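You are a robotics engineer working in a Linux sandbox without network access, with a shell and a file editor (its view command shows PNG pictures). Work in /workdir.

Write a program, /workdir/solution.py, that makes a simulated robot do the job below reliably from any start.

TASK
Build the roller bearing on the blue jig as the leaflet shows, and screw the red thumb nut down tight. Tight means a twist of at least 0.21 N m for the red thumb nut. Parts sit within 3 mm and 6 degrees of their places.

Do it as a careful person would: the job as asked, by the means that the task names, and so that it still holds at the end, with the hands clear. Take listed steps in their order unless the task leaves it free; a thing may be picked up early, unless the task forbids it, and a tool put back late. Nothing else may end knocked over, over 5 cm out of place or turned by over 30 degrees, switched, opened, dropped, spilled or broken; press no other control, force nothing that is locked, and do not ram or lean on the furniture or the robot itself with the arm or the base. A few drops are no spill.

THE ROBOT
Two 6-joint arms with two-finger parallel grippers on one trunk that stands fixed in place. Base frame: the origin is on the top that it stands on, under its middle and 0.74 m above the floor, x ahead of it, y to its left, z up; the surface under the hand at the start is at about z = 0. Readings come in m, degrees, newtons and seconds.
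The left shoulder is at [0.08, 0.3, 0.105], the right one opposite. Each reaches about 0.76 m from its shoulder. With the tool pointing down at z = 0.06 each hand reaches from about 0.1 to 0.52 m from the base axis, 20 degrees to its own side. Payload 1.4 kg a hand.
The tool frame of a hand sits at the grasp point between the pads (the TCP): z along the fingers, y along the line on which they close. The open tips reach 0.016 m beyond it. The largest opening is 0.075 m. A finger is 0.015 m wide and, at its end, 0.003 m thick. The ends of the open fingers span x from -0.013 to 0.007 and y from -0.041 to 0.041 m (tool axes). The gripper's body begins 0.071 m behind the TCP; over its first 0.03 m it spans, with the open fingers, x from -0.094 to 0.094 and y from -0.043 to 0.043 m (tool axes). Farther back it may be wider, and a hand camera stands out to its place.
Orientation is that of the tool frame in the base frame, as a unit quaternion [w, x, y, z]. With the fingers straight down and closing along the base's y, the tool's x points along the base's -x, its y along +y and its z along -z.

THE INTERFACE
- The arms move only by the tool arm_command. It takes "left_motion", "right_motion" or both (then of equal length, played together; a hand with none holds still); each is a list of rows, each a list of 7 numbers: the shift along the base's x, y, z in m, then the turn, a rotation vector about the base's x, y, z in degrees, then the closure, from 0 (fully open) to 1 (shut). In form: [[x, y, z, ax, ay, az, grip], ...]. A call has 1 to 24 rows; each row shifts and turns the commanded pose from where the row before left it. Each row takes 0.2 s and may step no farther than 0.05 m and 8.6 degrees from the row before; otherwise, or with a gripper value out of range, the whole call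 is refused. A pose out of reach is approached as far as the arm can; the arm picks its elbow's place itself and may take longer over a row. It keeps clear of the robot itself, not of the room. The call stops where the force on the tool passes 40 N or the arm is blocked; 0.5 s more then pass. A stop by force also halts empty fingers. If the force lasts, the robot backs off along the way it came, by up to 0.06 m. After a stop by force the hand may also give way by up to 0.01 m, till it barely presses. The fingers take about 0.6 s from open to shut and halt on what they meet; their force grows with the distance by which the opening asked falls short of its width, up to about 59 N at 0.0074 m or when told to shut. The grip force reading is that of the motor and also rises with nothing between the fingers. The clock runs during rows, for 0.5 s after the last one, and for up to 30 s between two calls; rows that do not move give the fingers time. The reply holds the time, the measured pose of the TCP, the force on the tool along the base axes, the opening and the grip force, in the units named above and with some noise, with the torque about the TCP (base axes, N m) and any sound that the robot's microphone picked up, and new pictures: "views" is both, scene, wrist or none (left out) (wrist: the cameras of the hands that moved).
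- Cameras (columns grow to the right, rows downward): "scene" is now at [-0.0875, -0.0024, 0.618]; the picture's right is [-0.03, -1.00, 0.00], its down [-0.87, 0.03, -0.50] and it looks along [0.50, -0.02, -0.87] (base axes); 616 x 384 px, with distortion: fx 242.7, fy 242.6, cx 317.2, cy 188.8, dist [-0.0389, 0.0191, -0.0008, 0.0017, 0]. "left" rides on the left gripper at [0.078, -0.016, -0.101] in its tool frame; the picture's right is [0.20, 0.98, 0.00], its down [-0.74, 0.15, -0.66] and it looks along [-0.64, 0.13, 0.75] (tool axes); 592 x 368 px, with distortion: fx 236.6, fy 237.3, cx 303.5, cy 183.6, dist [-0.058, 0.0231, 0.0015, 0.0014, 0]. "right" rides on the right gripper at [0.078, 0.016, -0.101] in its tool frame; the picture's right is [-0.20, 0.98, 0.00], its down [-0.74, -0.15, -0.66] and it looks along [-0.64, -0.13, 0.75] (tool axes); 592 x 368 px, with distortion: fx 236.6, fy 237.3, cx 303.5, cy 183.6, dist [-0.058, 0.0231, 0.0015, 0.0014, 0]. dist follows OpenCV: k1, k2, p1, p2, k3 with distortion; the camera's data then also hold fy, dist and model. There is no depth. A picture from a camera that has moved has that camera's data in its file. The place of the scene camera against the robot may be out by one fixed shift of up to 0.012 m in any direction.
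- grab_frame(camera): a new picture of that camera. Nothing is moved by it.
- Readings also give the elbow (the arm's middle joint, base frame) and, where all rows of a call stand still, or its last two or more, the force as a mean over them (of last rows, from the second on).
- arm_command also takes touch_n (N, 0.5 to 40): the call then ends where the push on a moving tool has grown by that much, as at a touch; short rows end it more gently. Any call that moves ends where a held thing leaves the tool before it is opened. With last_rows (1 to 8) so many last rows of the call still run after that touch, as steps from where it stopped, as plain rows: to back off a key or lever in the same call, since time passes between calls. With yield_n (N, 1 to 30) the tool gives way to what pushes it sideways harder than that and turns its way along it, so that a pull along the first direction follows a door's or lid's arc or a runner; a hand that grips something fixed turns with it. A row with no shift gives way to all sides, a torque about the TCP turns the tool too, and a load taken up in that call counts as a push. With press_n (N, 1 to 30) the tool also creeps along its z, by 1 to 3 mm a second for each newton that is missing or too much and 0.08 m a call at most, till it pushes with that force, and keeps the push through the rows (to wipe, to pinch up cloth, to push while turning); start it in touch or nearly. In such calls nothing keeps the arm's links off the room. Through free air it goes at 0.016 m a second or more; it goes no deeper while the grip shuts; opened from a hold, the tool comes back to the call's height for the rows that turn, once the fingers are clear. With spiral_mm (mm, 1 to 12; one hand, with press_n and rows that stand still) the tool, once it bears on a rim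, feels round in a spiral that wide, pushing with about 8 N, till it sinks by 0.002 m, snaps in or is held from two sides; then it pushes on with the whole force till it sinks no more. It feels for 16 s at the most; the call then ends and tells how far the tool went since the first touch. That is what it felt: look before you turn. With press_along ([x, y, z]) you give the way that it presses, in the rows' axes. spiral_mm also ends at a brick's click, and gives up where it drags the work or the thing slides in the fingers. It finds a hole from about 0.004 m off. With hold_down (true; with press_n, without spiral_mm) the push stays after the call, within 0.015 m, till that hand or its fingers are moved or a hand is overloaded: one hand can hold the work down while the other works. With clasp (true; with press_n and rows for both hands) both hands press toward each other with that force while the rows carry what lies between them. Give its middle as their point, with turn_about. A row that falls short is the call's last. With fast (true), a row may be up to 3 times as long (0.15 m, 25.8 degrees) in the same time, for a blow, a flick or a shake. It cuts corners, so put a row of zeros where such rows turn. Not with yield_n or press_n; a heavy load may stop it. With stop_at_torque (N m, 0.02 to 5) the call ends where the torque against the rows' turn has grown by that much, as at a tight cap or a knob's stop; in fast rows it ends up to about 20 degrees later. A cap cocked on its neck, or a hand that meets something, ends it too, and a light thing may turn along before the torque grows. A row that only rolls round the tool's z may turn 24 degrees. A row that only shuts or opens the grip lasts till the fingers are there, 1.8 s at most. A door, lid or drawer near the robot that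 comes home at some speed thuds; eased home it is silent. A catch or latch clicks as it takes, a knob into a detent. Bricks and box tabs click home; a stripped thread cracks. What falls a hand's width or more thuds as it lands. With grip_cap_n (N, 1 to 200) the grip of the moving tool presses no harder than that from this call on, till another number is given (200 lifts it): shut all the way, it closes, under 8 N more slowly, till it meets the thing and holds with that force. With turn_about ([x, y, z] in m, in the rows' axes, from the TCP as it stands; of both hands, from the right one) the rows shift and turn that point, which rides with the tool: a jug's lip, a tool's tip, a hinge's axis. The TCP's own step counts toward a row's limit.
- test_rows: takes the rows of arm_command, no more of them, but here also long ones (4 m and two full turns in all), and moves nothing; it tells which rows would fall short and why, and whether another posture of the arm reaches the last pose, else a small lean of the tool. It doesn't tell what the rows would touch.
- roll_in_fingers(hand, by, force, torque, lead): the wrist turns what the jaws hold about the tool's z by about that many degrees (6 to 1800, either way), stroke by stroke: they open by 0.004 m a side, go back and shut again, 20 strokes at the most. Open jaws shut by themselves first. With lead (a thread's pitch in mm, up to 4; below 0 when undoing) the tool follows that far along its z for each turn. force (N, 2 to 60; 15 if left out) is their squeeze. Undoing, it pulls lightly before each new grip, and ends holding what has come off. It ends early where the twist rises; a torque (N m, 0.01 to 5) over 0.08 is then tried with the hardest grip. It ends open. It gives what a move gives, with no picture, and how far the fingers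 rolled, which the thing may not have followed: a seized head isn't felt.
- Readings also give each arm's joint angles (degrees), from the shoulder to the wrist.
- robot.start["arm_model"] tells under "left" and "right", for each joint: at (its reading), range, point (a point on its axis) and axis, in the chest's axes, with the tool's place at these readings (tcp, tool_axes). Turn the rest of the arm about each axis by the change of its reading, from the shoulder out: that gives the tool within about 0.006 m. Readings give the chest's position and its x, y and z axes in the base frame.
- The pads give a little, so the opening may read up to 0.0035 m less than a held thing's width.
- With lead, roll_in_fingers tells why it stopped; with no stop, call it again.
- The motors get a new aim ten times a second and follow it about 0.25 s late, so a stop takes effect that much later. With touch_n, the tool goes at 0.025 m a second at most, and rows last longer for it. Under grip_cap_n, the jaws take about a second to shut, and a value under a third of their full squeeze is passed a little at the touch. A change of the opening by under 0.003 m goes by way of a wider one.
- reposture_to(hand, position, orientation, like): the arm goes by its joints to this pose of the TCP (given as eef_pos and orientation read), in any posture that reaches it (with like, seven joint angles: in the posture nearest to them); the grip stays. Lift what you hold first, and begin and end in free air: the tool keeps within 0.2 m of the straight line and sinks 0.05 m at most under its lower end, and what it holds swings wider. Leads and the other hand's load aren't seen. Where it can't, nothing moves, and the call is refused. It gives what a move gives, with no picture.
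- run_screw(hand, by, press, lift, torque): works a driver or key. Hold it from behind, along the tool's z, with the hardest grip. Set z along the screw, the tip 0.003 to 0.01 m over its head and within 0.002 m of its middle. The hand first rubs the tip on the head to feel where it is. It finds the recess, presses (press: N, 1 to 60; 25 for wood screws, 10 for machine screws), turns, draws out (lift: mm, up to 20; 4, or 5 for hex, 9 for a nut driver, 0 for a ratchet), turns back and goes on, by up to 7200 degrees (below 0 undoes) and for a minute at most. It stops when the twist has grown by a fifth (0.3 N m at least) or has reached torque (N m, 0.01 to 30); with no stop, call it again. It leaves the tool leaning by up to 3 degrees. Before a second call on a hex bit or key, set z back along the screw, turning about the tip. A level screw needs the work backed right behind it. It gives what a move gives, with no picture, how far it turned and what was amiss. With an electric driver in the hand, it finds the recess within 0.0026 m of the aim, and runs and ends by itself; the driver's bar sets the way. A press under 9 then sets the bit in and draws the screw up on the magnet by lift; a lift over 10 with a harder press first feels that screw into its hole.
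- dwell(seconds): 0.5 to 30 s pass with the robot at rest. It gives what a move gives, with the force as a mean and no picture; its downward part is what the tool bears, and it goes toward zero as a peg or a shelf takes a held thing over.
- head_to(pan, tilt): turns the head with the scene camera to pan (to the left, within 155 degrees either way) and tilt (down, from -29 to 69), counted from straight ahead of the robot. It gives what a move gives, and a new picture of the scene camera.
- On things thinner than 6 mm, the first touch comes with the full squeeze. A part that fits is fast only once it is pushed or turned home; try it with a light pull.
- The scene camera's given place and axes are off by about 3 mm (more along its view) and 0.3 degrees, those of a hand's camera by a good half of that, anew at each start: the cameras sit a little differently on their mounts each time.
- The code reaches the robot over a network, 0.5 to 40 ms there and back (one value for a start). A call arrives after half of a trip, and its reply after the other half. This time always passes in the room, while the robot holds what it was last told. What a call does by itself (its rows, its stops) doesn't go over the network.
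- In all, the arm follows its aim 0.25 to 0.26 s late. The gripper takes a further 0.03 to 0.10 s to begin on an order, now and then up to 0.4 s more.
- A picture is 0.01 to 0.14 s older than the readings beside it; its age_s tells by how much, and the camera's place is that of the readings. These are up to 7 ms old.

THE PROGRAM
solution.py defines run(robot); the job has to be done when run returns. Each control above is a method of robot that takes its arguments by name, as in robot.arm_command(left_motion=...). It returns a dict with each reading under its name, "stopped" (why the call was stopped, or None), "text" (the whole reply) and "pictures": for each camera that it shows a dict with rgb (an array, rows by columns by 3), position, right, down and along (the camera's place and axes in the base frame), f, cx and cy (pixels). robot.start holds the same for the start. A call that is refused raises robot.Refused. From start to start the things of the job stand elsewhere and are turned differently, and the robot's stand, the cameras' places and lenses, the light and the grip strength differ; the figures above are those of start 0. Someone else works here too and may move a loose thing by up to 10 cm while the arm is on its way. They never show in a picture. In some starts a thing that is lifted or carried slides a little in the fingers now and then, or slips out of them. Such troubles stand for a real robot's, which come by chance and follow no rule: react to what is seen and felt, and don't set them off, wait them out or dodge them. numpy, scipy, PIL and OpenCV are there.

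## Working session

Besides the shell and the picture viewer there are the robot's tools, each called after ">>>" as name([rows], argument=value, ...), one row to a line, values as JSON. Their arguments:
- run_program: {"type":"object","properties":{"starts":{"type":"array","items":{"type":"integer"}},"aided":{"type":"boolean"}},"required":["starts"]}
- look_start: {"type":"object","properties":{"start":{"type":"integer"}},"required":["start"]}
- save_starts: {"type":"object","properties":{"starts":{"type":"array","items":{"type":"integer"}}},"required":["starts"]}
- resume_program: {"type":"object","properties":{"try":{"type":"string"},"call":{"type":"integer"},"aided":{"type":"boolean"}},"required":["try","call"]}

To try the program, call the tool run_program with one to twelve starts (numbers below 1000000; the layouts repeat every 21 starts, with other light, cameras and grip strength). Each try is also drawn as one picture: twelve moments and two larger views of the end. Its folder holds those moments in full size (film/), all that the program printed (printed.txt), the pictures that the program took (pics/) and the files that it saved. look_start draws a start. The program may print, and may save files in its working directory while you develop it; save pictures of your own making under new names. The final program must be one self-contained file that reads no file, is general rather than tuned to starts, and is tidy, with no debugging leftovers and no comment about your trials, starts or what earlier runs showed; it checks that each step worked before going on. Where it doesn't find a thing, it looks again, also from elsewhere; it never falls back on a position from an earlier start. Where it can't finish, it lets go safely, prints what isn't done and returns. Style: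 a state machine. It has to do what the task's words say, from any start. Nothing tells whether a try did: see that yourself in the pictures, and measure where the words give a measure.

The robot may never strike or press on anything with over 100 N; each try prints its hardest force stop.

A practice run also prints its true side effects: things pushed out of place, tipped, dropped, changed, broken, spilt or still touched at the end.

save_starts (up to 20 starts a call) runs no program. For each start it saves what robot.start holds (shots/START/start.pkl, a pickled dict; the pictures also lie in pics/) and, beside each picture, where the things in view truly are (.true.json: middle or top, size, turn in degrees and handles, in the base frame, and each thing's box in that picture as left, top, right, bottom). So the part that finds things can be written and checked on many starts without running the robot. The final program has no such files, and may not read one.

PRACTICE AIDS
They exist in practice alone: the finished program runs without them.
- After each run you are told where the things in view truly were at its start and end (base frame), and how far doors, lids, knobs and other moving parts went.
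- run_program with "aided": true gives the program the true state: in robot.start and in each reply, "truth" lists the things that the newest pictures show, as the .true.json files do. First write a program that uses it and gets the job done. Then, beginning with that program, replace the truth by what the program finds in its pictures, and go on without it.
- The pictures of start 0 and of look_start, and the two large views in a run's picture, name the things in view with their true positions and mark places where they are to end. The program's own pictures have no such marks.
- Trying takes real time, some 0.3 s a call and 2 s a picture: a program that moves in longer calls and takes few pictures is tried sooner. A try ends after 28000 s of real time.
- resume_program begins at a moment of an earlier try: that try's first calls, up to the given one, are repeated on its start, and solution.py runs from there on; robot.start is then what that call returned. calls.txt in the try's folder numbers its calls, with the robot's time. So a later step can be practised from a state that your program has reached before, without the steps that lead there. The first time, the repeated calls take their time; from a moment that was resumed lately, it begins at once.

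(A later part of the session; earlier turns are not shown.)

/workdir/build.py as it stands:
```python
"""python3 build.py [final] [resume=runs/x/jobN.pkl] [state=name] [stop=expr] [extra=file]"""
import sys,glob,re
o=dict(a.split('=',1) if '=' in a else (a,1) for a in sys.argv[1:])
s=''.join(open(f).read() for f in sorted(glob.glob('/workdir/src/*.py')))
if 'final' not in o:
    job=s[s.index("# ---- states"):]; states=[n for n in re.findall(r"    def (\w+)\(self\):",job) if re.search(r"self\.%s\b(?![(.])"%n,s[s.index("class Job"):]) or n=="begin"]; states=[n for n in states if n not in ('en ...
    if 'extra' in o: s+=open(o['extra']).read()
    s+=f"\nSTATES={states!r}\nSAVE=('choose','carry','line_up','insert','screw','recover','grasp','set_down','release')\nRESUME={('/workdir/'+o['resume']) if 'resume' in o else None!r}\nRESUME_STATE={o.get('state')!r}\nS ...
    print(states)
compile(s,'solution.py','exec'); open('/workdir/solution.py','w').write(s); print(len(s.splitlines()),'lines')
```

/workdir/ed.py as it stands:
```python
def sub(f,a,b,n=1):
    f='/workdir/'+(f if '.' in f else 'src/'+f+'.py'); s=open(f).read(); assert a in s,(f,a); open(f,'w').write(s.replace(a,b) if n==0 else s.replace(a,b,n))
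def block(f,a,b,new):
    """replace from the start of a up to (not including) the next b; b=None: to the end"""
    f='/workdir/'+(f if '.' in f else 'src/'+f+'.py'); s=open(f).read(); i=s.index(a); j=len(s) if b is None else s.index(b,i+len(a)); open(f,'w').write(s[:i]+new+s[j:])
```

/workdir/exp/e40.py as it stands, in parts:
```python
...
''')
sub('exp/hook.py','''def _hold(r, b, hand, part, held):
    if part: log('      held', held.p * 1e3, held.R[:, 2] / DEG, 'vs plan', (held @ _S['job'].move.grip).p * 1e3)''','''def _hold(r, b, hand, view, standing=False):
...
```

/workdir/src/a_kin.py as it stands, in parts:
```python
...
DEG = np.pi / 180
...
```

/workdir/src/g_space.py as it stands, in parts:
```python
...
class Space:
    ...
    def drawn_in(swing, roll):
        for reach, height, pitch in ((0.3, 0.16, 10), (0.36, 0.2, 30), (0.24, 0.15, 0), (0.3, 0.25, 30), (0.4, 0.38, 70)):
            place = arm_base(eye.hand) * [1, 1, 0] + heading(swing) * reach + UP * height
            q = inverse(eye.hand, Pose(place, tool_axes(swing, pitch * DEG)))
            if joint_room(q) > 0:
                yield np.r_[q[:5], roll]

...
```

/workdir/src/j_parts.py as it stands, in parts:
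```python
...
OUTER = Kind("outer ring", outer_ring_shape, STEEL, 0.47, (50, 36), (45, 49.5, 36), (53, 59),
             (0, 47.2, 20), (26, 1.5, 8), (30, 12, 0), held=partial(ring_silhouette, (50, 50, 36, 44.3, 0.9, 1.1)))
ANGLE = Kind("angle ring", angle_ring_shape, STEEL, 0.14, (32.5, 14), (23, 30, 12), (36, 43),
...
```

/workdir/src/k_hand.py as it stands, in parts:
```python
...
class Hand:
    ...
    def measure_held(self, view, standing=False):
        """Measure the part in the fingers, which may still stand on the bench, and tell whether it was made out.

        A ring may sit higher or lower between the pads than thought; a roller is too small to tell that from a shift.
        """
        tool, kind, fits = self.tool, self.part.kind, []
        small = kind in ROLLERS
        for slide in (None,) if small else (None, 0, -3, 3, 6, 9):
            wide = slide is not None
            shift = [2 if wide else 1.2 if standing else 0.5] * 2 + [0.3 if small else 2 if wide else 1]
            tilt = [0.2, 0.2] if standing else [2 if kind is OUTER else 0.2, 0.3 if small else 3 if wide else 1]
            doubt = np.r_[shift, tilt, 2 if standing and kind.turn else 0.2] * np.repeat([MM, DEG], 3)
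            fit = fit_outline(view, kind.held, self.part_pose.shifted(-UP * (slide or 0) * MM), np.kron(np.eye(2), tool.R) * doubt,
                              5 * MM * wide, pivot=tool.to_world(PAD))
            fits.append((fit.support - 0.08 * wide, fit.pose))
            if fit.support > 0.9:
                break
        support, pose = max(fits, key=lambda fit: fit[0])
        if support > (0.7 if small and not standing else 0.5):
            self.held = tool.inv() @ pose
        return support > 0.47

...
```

```bash
cd /workdir && cat > exp/e50.py <<'E'
from ed import *
sub('j_parts','(0, 47.2, 20)','(-4, 47.2, 20)')
sub('k_hand','return support > 0.47','return support > (0.47 if small else 0.62)')
sub('exp/hook.py','> 1350','> 2100')
E
python3 -c "exec(open('exp/e50.py').read())"; cat src/m_plan.py
```

```text
# --------------------------------------------------------------------------
# Choosing hands, grips and places
# --------------------------------------------------------------------------

CARRY_LEVEL = CLUTTER_TOP + 0.015
OVER_STUD = STUD[3] + 0.012
YAWS = np.arange(0, 360, 15) * DEG
PITCHES = np.array([0, 5, -5, 10, -10, 15, -15, 22, -22, 30, -30, 40, 50]) * DEG
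PITCH_COST, DETOUR_COST, MISHAP_COST = 1 / (8 * DEG), 2.0, 2.5
LET_GO = 6 * MM
STRETCHED = -33 * DEG
STROKE_STEP = 8 * DEG
ALIKE = np.repeat([0.02, 20 * DEG], 3)


def park_posture(name):
    swing = SIDE[name] * 100 * DEG
    return inverse(name, Pose(arm_base(name) * [1, 1, 0] + heading(swing) * 0.28 + UP * 0.15, tool_axes(swing, 10 * DEG)))


@dataclass(eq=False)
class Stand:
    """Where a hand takes or leaves a part: the part's pose, and the posture high above."""

    pose: Pose
    above: np.ndarray
    cost: float


@dataclass(eq=False)
class Move:
    """A part's way: direct to the jig, or else to a better place on the bench."""

    hand: Hand
    part: Part
    grip: Pose
    pick: Stand
    cost: float
    direct: bool = True


def cheapest(options):
    return min(filter(None, options), key=lambda option: option.cost, default=None)


def best_stand(hand, space, poses, grip, opening, rise, least, dislike=lambda pose: 0.0):
    """Of the poses of a part held by grip, the one that the hand serves best; None if none."""
    options, points = [], hand_points(hand.name, opening)
    for pose in poses:
        q = hand.posture(pose @ grip, exact=False)
        if q is not None:
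            cramped, stretched = max(0.0, 1 - joint_room(q) / (6 * DEG)), max(0.0, STRETCHED - q[2]) / (8 * DEG)
            options.append((0.1 * q[5] ** 2 + 0.3 * cramped + stretched + dislike(pose), pose, q))
    best = None
    for cost, pose, q in sorted(options, key=lambda option: option[0]):
        if best and cost > best.cost:
            break
        tool = pose @ grip
        gap = space.gap(tool.to_world(points) + UP * np.array([0, 0.012, 0.03])[:, None, None]).min()
        cost += 2 * max(0.0, 1 - gap / (2.5 * least))
        if gap > least and (best is None or cost < best.cost):
            above = hand.raised(tool, rise, exact=False)
            room = 0.0 if above is None else space.room(hand.eye, [q, (q + above) / 2, above], points, among_parts=True)
            if room > 3 * MM:
                best = cheapest([best, Stand(pose, above, cost + np.interp(room / MM, (3, 11, 25), (10, 2, 0)))])
    return best


def yaws_of(kind, yaw):
    return yaw + np.arange(0, 2 * np.pi - 0.01, kind.turn) if kind.turn else YAWS


def grips_of(kind, edgewise=False):
    """(cost, grip) of the ways to hold a part; if edgewise, also by the edges of the pads.

    A fallen roller is taken aslant, to be stood up; if it is hemmed in, it is
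    first taken from above, by its side or by its ends, to a free place.
    """
    if kind is FALLEN:
        return ([(cost, grip_pose(kind.pinch, pitch * DEG)) for cost, pitch in ((0, -35), (0, 40), (2, -29), (2, 33))]
                + [(12 + abs(pitch) * PITCH_COST + ahead, Pose(R=rot_z(turn)) @ grip_pose(kind.pinch + [ahead * MM, 0, 0], pitch))
                   for pitch in PITCHES[:9] for turn in (0, np.pi / 2) for ahead in (0, 4)])
    return [(abs(pitch) * PITCH_COST + abs(ahead), grip_pose(kind.pinch * [1, side, 1] + [ahead * MM, 0, 0], pitch))
            for ahead in ((0, 4, -4) if edgewise else (0,)) for pitch in PITCHES for side in ((1, -1) if kind.pinch[1] else (1,))]


def resting_poses(kind, grip, place):
    """The poses in which a part may be left at a place; a fallen roller held aslant then all but stands."""
    leans = [Pose()]
    if kind is FALLEN and abs(grip.R[0, 2]) > np.sin(25.5 * DEG):
        turns = np.sign(grip.R[0, 2]) * np.array([80, 73]) * DEG
        leans = [Pose(UP * (ROLLER.height / 2 * abs(np.sin(a)) + ROLLER.radius * np.cos(a)), rot_y(a)) @ Pose(-UP * ROLLER.radius)
                 for a in turns]
    return [Pose(place, rot_z(yaw)) @ lean for lean in leans for yaw in YAWS]


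def viewing_posture(hand, place, yaw, lean, tilt, distance):
    """The posture in which a hand's camera looks at a place; the angles, in degrees, count from the way out to it."""
    out = unit((place - arm_base(hand.name)) * [1, 1, 0])
    R = rot_vec((np.cross(out, UP) * lean + out * tilt) * DEG) @ tool_axes(np.arctan2(out[1], out[0]) + yaw * DEG)
    q = hand.posture(Pose(place - R @ hand.eye.mount.to_world(UP * distance), R), exact=False)
    return q if joint_room(q) > 3 * DEG else None


class Planner:
    """Works out how the parts get from the bench to the jig."""

    def __init__(self, bench, hands):
        self.bench, self.hands, self.mishaps = bench, hands, []

    @property
    def builder(self):
        return min(self.hands, key=lambda hand: flat_distance(arm_base(hand.name), self.bench.jig.p))

    def other(self, hand):
        return next(other for other in self.hands if other is not hand)

    def space(self, hand, fine=False, without=None):
        """The obstacles for a hand; it works among the parts only while the other is parked."""
        space, other = self.bench.space(fine, without), self.other(hand)
        space.add_arm(other.eye, park_posture(other.name) if fine else other.arm.q)
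        return space

    def taking(self, hand, part, pose, grip, near=None):
        """The stand for taking a part that is at pose, turned about like near if that is given; unlike those that failed."""
        def failures(pose):
            return MISHAP_COST * sum(move.hand is hand and (np.abs((move.pick.pose @ move.grip).twist_to(pose @ grip)) < ALIKE).all()
                                     for move in self.mishaps)

        yaws = yaws_of(part.kind, pose.yaw)
        yaws = yaws if near is None else [min(yaws, key=lambda yaw: abs(wrap(yaw - near.yaw)))]
        return best_stand(hand, self.space(hand, True, part), [Pose(pose.p, rot_z(yaw)) for yaw in yaws], grip,
                          part.kind.widths[0], CARRY_LEVEL, 1.5 * MM if near or pose.p[2] else 3 * MM, failures)

    def stroke(self, hand, grip):
        """The longest run of yaws, clockwise, through which a hand can turn the nut with a grip."""
        space, points, jig = self.space(hand, True), hand_points(hand.name, NUT.widths[0]), self.bench.jig.p
        out, runs = jig - arm_base(hand.name), [[]]
        for yaw in np.arctan2(out[1], out[0]) + np.arange(16, -17, -1) * STROKE_STEP:
            postures = [hand.posture(Pose(jig + UP * level, rot_z(yaw)) @ grip, exact=False) for level in (NUT.seat, NUT.release)]
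            if all(q is not None and q[2] > 1.5 * STRETCHED for q in postures) and space.room(hand.eye, postures[:1], points) > 8 * MM:
                runs[-1].append(yaw)
            else:
                runs.append([])
        return max(runs, key=len)

    def entering(self, hand, kind, grip):
        """The stand for building a part in; its pose is the one at which the part enters."""
        jig, place = self.bench.jig, self.bench.entry(kind)
        out = unit((place - jig.p) * [1, 1, 0]) * (kind is ROLLER)
        yaws, cost = yaws_of(kind, jig.yaw), 0.0
        if kind is NUT:
            stroke = self.stroke(hand, grip)
            yaws, cost = stroke[:len(stroke) // 2], 30 / (len(stroke) + 1)
        return best_stand(hand, self.space(hand, True), [Pose(place, rot_z(yaw)) for yaw in yaws], grip,
                          kind.widths[2] + LET_GO, OVER_STUD - kind.entry, 1.5 * MM,
                          lambda pose: cost + 0.4 * (out @ out - pose.R[:, 0] @ out))

    def touching(self, hand, point):
        """The stand, with its grip, at which the shut fingertips touch a point on the jig."""
        space, poses = self.space(hand, True), [Pose(point, rot_z(yaw)) for yaw in YAWS]
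        for pitch in PITCHES:
            grip = grip_pose(np.zeros(3), pitch)
            stand = best_stand(hand, space, poses, grip, 0.0, max(OVER_STUD - point[2], 0.015), 1.5 * MM)
            if stand:
                return stand, grip
        raise Setback(f"the {hand.name} fingertips cannot get at the work")

    def entries(self, kind):
        """(cost, hand, grip) of the ways to build a part in, cheapest first."""
        found = []
        for hand in self.hands:
            for cost, grip in grips_of(kind):
                stand = self.entering(hand, kind, grip)
                found += [(cost + stand.cost, hand, grip)] if stand else []
        return sorted(found, key=lambda entry: entry[0])

    def direct(self, entries, parts, limit, pose=None):
        """The cheapest move, under limit, of one of the parts straight to the jig."""
        best = None
        for cost, hand, grip in entries:
            for part in parts:
                pick = cost < limit and self.taking(hand, part, pose or part.pose, grip)
                if pick and cost + pick.cost < limit:
                    best = Move(hand, part, grip, pick, cost + pick.cost)
                    limit = best.cost - 0.1
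        return best

    def free_room(self, part, places):
        """How much room is left around a part that stands at each of the places."""
        space = self.bench.space(True, part, floor=-1.0)
        space.things += [column(arm_base(name), 0.12, 0.1) for name in SIDE] + [leaflet_wedge(self.bench.leaflet, 0.07)]
        return space.gap(places * [1, 1, 0] + UP * 4 * MM) - part.kind.radius

    def leaving(self, hand, part, grip):
        """The stand at which a hand leaves a part on the bench, where the builder gets it with ease."""
        places = block(np.arange(0.12, 0.56, 0.015), np.arange(-0.6, 0.6, 0.015), [0.0])
        room = self.free_room(part, places)
        reach, own, way = (np.hypot(*(places - p)[:, :2].T) for p in (arm_base(self.builder.name), arm_base(hand.name), part.pose.p))
        costs = np.maximum(0, 1 - room / 0.04) * 2 + ((reach - 0.3) / 0.17) ** 4 + way
        order = [k for k in np.argsort(costs) if room[k] > 0.02 and 0.18 < reach[k] < 0.48 and own[k] < 0.7]
        space, failed = self.space(hand, True, part), []
        for k in order:
            if all(flat_distance(places[k], place) > 0.025 for place in failed):
                stand = best_stand(hand, space, resting_poses(part.kind, grip, places[k]), grip,
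                                   part.kind.widths[2] + LET_GO, CARRY_LEVEL, 3 * MM)
                if stand:
                    return Stand(stand.pose, stand.above, stand.cost + costs[k] - way[k])
                failed.append(places[k])
        return None

    def relay(self, part, hands):
        """The cheapest move of a part to a place from which it goes to the jig with ease."""
        best = None
        for hand in hands:
            for cost, grip in grips_of(part.kind, edgewise=True):
                pick = (best is None or cost / 4 < best.cost) and self.taking(hand, part, part.pose, grip)
                stand = pick and self.leaving(hand, part, grip)
                if stand:
                    best = cheapest([best, Move(hand, part, grip, pick, cost / 4 + pick.cost + stand.cost, False)])
        return best

    def next_move(self, busy, loose):
        """The next move of one of the loose parts; the hand that is busy brings over what it can before it makes way."""
        kind = self.bench.next_kind
        parts = [part for part in loose if part.kind is kind]
        entries = self.entries(kind)
        if not entries:
            return None
        limit = entries[0][0] + DETOUR_COST
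        mine = self.direct([entry for entry in entries if entry[1] is busy], parts, limit)
        if mine:
            return mine
        stranded = [part for part in parts if not part.brought and not self.direct(entries, [part], limit)]
        if busy is not self.builder:
            for part in stranded:
                move = self.relay(part, [busy])
                if move and move.cost < (4 if len(stranded) == len(parts) else 2):
                    return move
        stranded += [part for part in loose if part.kind is FALLEN and kind is ROLLER]
        return (self.direct(entries, parts, limit) or next(filter(None, (self.relay(part, self.hands) for part in stranded)), None)
                or self.direct(entries, parts, np.inf))

    def sighting_postures(self, hand, count):
        """Postures from which the hand's camera sees the marks, chosen to tell most about the arm."""
        space, points, options = self.space(hand), hand_points(hand.name, FULL_OPENING), []
        for mark in self.bench.marks:
            for *angles, distance in product((-90, -45, 0, 45, 90), (0, 25), (-12, 12), (0.2, 0.29)):
                q = viewing_posture(hand, mark.pose.p, *angles, distance)
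                if q is not None and space.room(hand.eye, [q], points) > 0.025:
                    slope = hand.eye.slopes((q, np.zeros(6), NO_LOAD), mark.pose.p)[0] * Eye.DOUBT
                    options.append((q, slope / np.repeat([2 * MM * distance / 0.2, 0.5 * DEG], 3)[:, None]))
        known, chosen = np.eye(len(Eye.DOUBT)), []
        while options and len(chosen) < count:
            q, slope = options.pop(np.argmax([np.linalg.slogdet(known + s.T @ s)[1] for _, s in options]))
            known += slope.T @ slope
            chosen.append(q)
        return sorted(chosen, key=lambda q: q[5])

    def outlooks(self, start):
        """(hand, posture, place) from which the hands' cameras look at the jig from all sides and over all of the bench.

        Those near start come first.
        """
        jig, space, options = self.bench.jig.p, self.bench.space(), []
        targets = [(jig, yaw) for yaw in (-90, 0, 90)] + [(start * [1, 1, 0], 0)]
        targets += [(place, (-40, 40)[k % 2]) for k, place in enumerate(block(np.arange(0.1, 0.8, 0.16), np.arange(-0.64, 0.7, 0.16), [0.0]))]
        for place, yaw in targets:
            hands = sorted(self.hands, key=lambda hand: flat_distance(arm_base(hand.name), place) - 0.1 * (hand is self.builder))
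            ways = ((hand, viewing_posture(hand, place, yaw, lean, 0, distance))
                    for hand in hands for lean, distance in ((0, 0.26), (-15, 0.24), (15, 0.36)))
            options += islice(((hand, q, place) for hand, q in ways
                               if q is not None and space.room(hand.eye, [q], hand_points(hand.name, FULL_OPENING)) > 0.025), 1)
        order = [(self.builder, None, start)]
        while options:
            hand, _, last = order[-1]
            costs = [flat_distance(place, start) + flat_distance(place, last) + 0.3 * (other is not hand) for other, _, place in options]
            order.append(options.pop(np.argmin(costs)))
        return order[1:]
```

```bash
cd /workdir && cat src/g_space.py src/f_body.py; cat sum.py
```

```text
# --------------------------------------------------------------------------
# Free space and ways through it
# --------------------------------------------------------------------------

CLUTTER_TOP = 0.04


def hand_points(hand, opening):
    """Points all over the hand, in the tool's frame."""
    z = np.array([16.5, 11, 6, 0, -6, -12, -20, -30, -41, -52, -60]) * MM
    x0, x1, thick = (np.interp(-z, -FINGER_SECTIONS[:, 0], FINGER_SECTIONS[:, k]) for k in (1, 2, 3))
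    fingers = [np.c_[x0 + (x1 - x0) * along, s * (opening / 2 + thick * across), z]
               for along in (0, 0.33, 0.67, 1) for across in (0, 1) for s in (1, -1)]
    body = block(np.linspace(-0.097, 0.0, 5), np.linspace(-0.049, 0.049, 5), (-0.061, -0.1))
    camera = np.array([0.085, -0.02 * SIDE[hand], -0.113])
    return np.vstack(fingers + [body, camera + SPHERE * 0.017, np.linspace(camera, (-0.02, 0, -0.135), 5)])


def capsule_gap(points, a, b, radius):
    t = np.clip(((points - a) * (b - a)).sum(-1) / ((b - a) ** 2).sum(-1), 0, 1)
    return np.linalg.norm(points - a - t[..., None] * (b - a), axis=-1) - radius


def capsule(a, b, radius):
    return lambda p: capsule_gap(p, a, b, radius)


def column(place, radius, top):
    return lambda p: np.maximum(np.hypot(p[..., 0] - place[0], p[..., 1] - place[1]) - radius, p[..., 2] - top)


def slab(pose, half, top):
    return lambda p: np.maximum((np.abs(pose.to_local(p)[..., :2]) - half).max(-1), p[..., 2] - top)


def leaflet_wedge(pose, margin):
    top = LEAFLET_SLANT * np.cos(LEAFLET_LEAN)
    normals = np.array([(-np.cos(LEAFLET_LEAN), 0, np.sin(LEAFLET_LEAN)), (1, 0, 0), (0, 1, 0), (0, -1, 0), (0, 0, 1)])
    sides = np.array([0, LEAFLET_DEPTH, LEAFLET_HALF, LEAFLET_HALF, top]) + margin
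    return lambda p: (pose.to_local(p) @ normals.T - sides).max(-1)


STAND = ([capsule(*TRUNK_AXIS, TRUNK_RADIUS), column(np.zeros(3), TRUNK_FOOT, 0.046)]
         + [slab(Pose(arm_base(hand)), MOUNT_HALF, MOUNT_TOP) for hand in SIDE])


def arm_obstacles(hand, foot, q):
    tool = forward(hand, q)
    links = arm_capsules(hand, q) + [(*tool.to_world(block((-0.05, 0.05), [0], [-0.1])), 0.07),
                                     (*tool.to_world(np.array([(-0.01, 0, -0.06), (0.0, 0, -0.01)])), 0.045)]
    return [capsule(foot.to_world(a), foot.to_world(b), radius + 4 * MM) for a, b, radius in links]


def least_gap(obstacles, points):
    return np.min([obstacle(points) for obstacle in obstacles], axis=0)


def arm_gap(obstacles, hand, foot, postures, points, exposed):
    """The least gap of an arm from the obstacles and of these points on its tool from its own upper arm.

    Of the points, only the exposed ones count against the obstacles.
    """
    cloud = np.array([forward(hand, q).to_world(points) for q in postures])
    links = [arm_capsules(hand, q) for q in postures]
    a, b, radius = (np.array([[link[k] for link in arm] for arm in links]) for k in range(3))
    beads = a[:, 2:, None] + (b - a)[:, 2:, None] * np.linspace(0, 1, 4)[:, None]
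    own = [capsule_gap(cloud, a[:, k, None], b[:, k, None], radius[0, k]).min() for k in (0, 1)]
    return min(least_gap(obstacles, foot.to_world(cloud[:, exposed])).min(),
               (least_gap(obstacles, foot.to_world(beads)) - radius[:, 2:, None]).min(), *own)


class Space:
    """What an arm must not touch: things as they truly stand, and the robot's body as the robot itself reckons it.

    Each obstacle gives the points' distances from it.
    """

    def __init__(self, floor, things):
        self.things, self.body = [lambda p: p[..., 2] - floor] + things + STAND, list(STAND)

    def add_arm(self, eye, q):
        self.things += arm_obstacles(eye.hand, eye.foot, q + eye.zeros)
        self.body += arm_obstacles(eye.hand, Pose(), q)

    def gap(self, points):
        return least_gap(self.things, points)

    def room(self, eye, postures, points, among_parts=False):
        """The least gap of an arm in these postures; among the parts, the fingers may come close to things."""
        return min(arm_gap(self.things, eye.hand, eye.foot, postures + eye.zeros, points, points[:, 2] < (-0.06 if among_parts else 1)),
                   arm_gap(self.body, eye.hand, Pose(), postures, points, slice(None)))


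def between(a, b, step):
    """Postures from a (left out) to b, no joint turning by more than step at a time."""
    count = max(1, int(np.ceil(np.abs((b - a) / step).max())))
    return [a + (b - a) * k / count for k in range(1, count + 1)]


JOINT_COST = np.array([1.0, 1.0, 0.8, 0.5, 0.5, 0.25])


def find_way(space, eye, start, goal, points, margin=0.012):
    """Postures that lead from start to goal by straight joint moves; None if there are none."""
    margin = min(margin, space.room(eye, [start, goal], points) - 2 * MM)

    def free(a, b):
        postures = between(a, b, 3 * DEG / JOINT_COST)
        return all(space.room(eye, part, points) >= margin for part in (postures[::-4], postures))

    def length(way):
        return sum(np.linalg.norm((b - a) * JOINT_COST) for a, b in zip([start] + way, way))

    def drawn_in(swing, roll):
        for reach, height, pitch in ((0.3, 0.16, 10), (0.36, 0.2, 30), (0.24, 0.15, 0), (0.3, 0.25, 30), (0.4, 0.38, 70)):
            place = arm_base(eye.hand) * [1, 1, 0] + heading(swing) * reach + UP * height
            q = inverse(eye.hand, Pose(place, tool_axes(swing, pitch * DEG)))
            if joint_room(q) > 0:
                yield np.r_[q[:5], roll]

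    if free(start, goal):
        return [goal]
    middle = (start + goal) / 2
    ways = [[middle - np.array([0, 1, 0, 0, 0, 0]) * lift * DEG, goal] for lift in (5, 10, 20)]
    ways += [[via, goal] for q in (start, middle, goal) for via in drawn_in(q[0], q[5])]
    ways += [[a, b, goal] for a, b in zip(drawn_in(start[0], start[5]), drawn_in(goal[0], goal[5]))]
    ways += [[a, b, goal] for a, b in zip(drawn_in(start[0], 0.0), drawn_in(goal[0], 0.0))]
    return next((way for way in sorted(ways, key=length) if all(map(free, [start] + way, way))), None)


# --------------------------------------------------------------------------
# The robot's own body
# --------------------------------------------------------------------------

TRUNK_FOOT, TRUNK_RADIUS = 0.054, 0.026
TRUNK_AXIS = np.array([(0.005, 0.0, 0.08), (-0.13, 0.0, 0.45)])
MOUNT_HALF, MOUNT_TOP = np.array([0.035, 0.101]), 0.058   # the block that each arm stands on
CAMERA_BLOCK = block((0.05, 0.1), (-0.035, 0.035), (-0.135, -0.085))
SPHERE = unit(np.array([(a, b, c) for a in (-1, 0, 1) for b in (-1, 0, 1) for c in (-1, 0, 1) if a or b or c], float))


def arm_capsules(hand, q):
    """The links from the bench to the hand as (end, end, radius)."""
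    tool, (shoulder, elbow, wrist, swivel) = arm_chain(hand, q)
    along = (elbow - shoulder) / UPPER_ARM
    bulge = rot_z(q[0]) @ rot_y(q[1] + q[2]) @ (UP * FOREARM[2])
    return [(shoulder - along * 0.012, shoulder + along * 0.044, 0.041), (shoulder, elbow, 0.033), (elbow, elbow + bulge, 0.056),
            (elbow + bulge, wrist, 0.04), (wrist, swivel, 0.046), (swivel, swivel + tool.R[:, 2] * 0.06, 0.04)]


def hide_hand(view, tool, opening, margin=2):
    for corners in finger_blocks(opening) + [HAND_BODY]:
        view.hide(tool.to_world(corners), margin)


def hide_arm(view, hand, q, opening):
    for a, b, radius in arm_capsules(hand, q):
        view.hide(np.vstack([end + SPHERE * max(radius, 0.043) for end in (a, b)]), 1)
    tool = forward(hand, q)
    hide_hand(view, tool, opening, 4)
    view.hide(tool.to_world(np.vstack([CAMERA_BLOCK, HAND_BODY[HAND_BODY[:, 2] < -0.1]])))


def hide_stand(view):
    """The trunk, and the plates on which the arms stand."""
    view.hide(SPHERE * [0.062, 0.062, 0.02] + UP * 0.02)
    view.hide(np.vstack([SPHERE * 0.03 + end for end in TRUNK_AXIS]))
    for hand in SIDE:
        foot = arm_base(hand) * [1, 1, 0]
        view.hide(block((-0.04, 0.04), (-0.103, 0.103), (0, 0.005)) + foot, 1)
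        view.hide(np.vstack([SPHERE * [0.05, 0.05, 0.02] + foot + UP * level for level in (0.02, 0.1)]), 1)
"""python3 sum.py RUN... : one line per built part"""
import re,sys
for run in sys.argv[1:]:
    out=[];last=None
    for l in open(f'/workdir/runs/{run}/trace.txt'):
        m=re.match(r'\[\s*(\d+)\s+([\d.]+)\] (.*)',l)
        if not m: continue
        n,t,s=m.groups(); w=s.split()
        if w[0]=='==':
            k=w[2] if len(w)>2 else ''
            if k!=last: out.append(f'\n{k:>2} [{n} {float(t):.0f}s]'); last=k
            c={'choose':'','approach':'a','grasp':'g','carry':'c','line_up':'','insert':'i','release':'r','inspect':'','screw':'s','regrip':''}.get(w[1],f' {w[1]}@{n} ')
            out.append(c)
        elif w[0]=='move' and w[1]!='None': out.append(' '+w[1][2].upper()+('f' if 'fallen' in s else '')+':')
        elif w[0]=='PRINT': out.append(f' !{s[6:].replace("Setback: the ","")[:45]}@{n} ')
        elif w[:2]==['fit','seated']: out.append('('+w[4]+')')
    print(run,''.join(out))
```

```bash
cd /workdir && cat > exp/e51.py <<'E'
from ed import *
sub('g_space','''    middle = (start + goal) / 2
    ways = [[middle - np.array([0, 1, 0, 0, 0, 0]) * lift * DEG, goal] for lift in (5, 10, 20)]
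    ways += [[via, goal] for q in (start, middle, goal) for via in drawn_in(q[0], q[5])]
''','''    middle, up = (start + goal) / 2, np.array([0, -1, 0, 0, 0, 0]) * DEG
    ways = [[middle + lift * up, goal] for lift in (5, 10, 20)]
    ways += [[start + lift * up, goal + lift * up, goal] for lift in (10, 20)]
    vias = [via for q in (start, middle, goal) for via in drawn_in(q[0], q[5])]
    ways += [way for via in vias for way in ([via, goal], [via, goal + 15 * up, goal], [start + 15 * up, via, goal])]
''')
E
python3 -c "exec(open('exp/e51.py').read())"; cp -r src bak/src_f; python3 build.py | tail -1
```

```text
2548 lines
```

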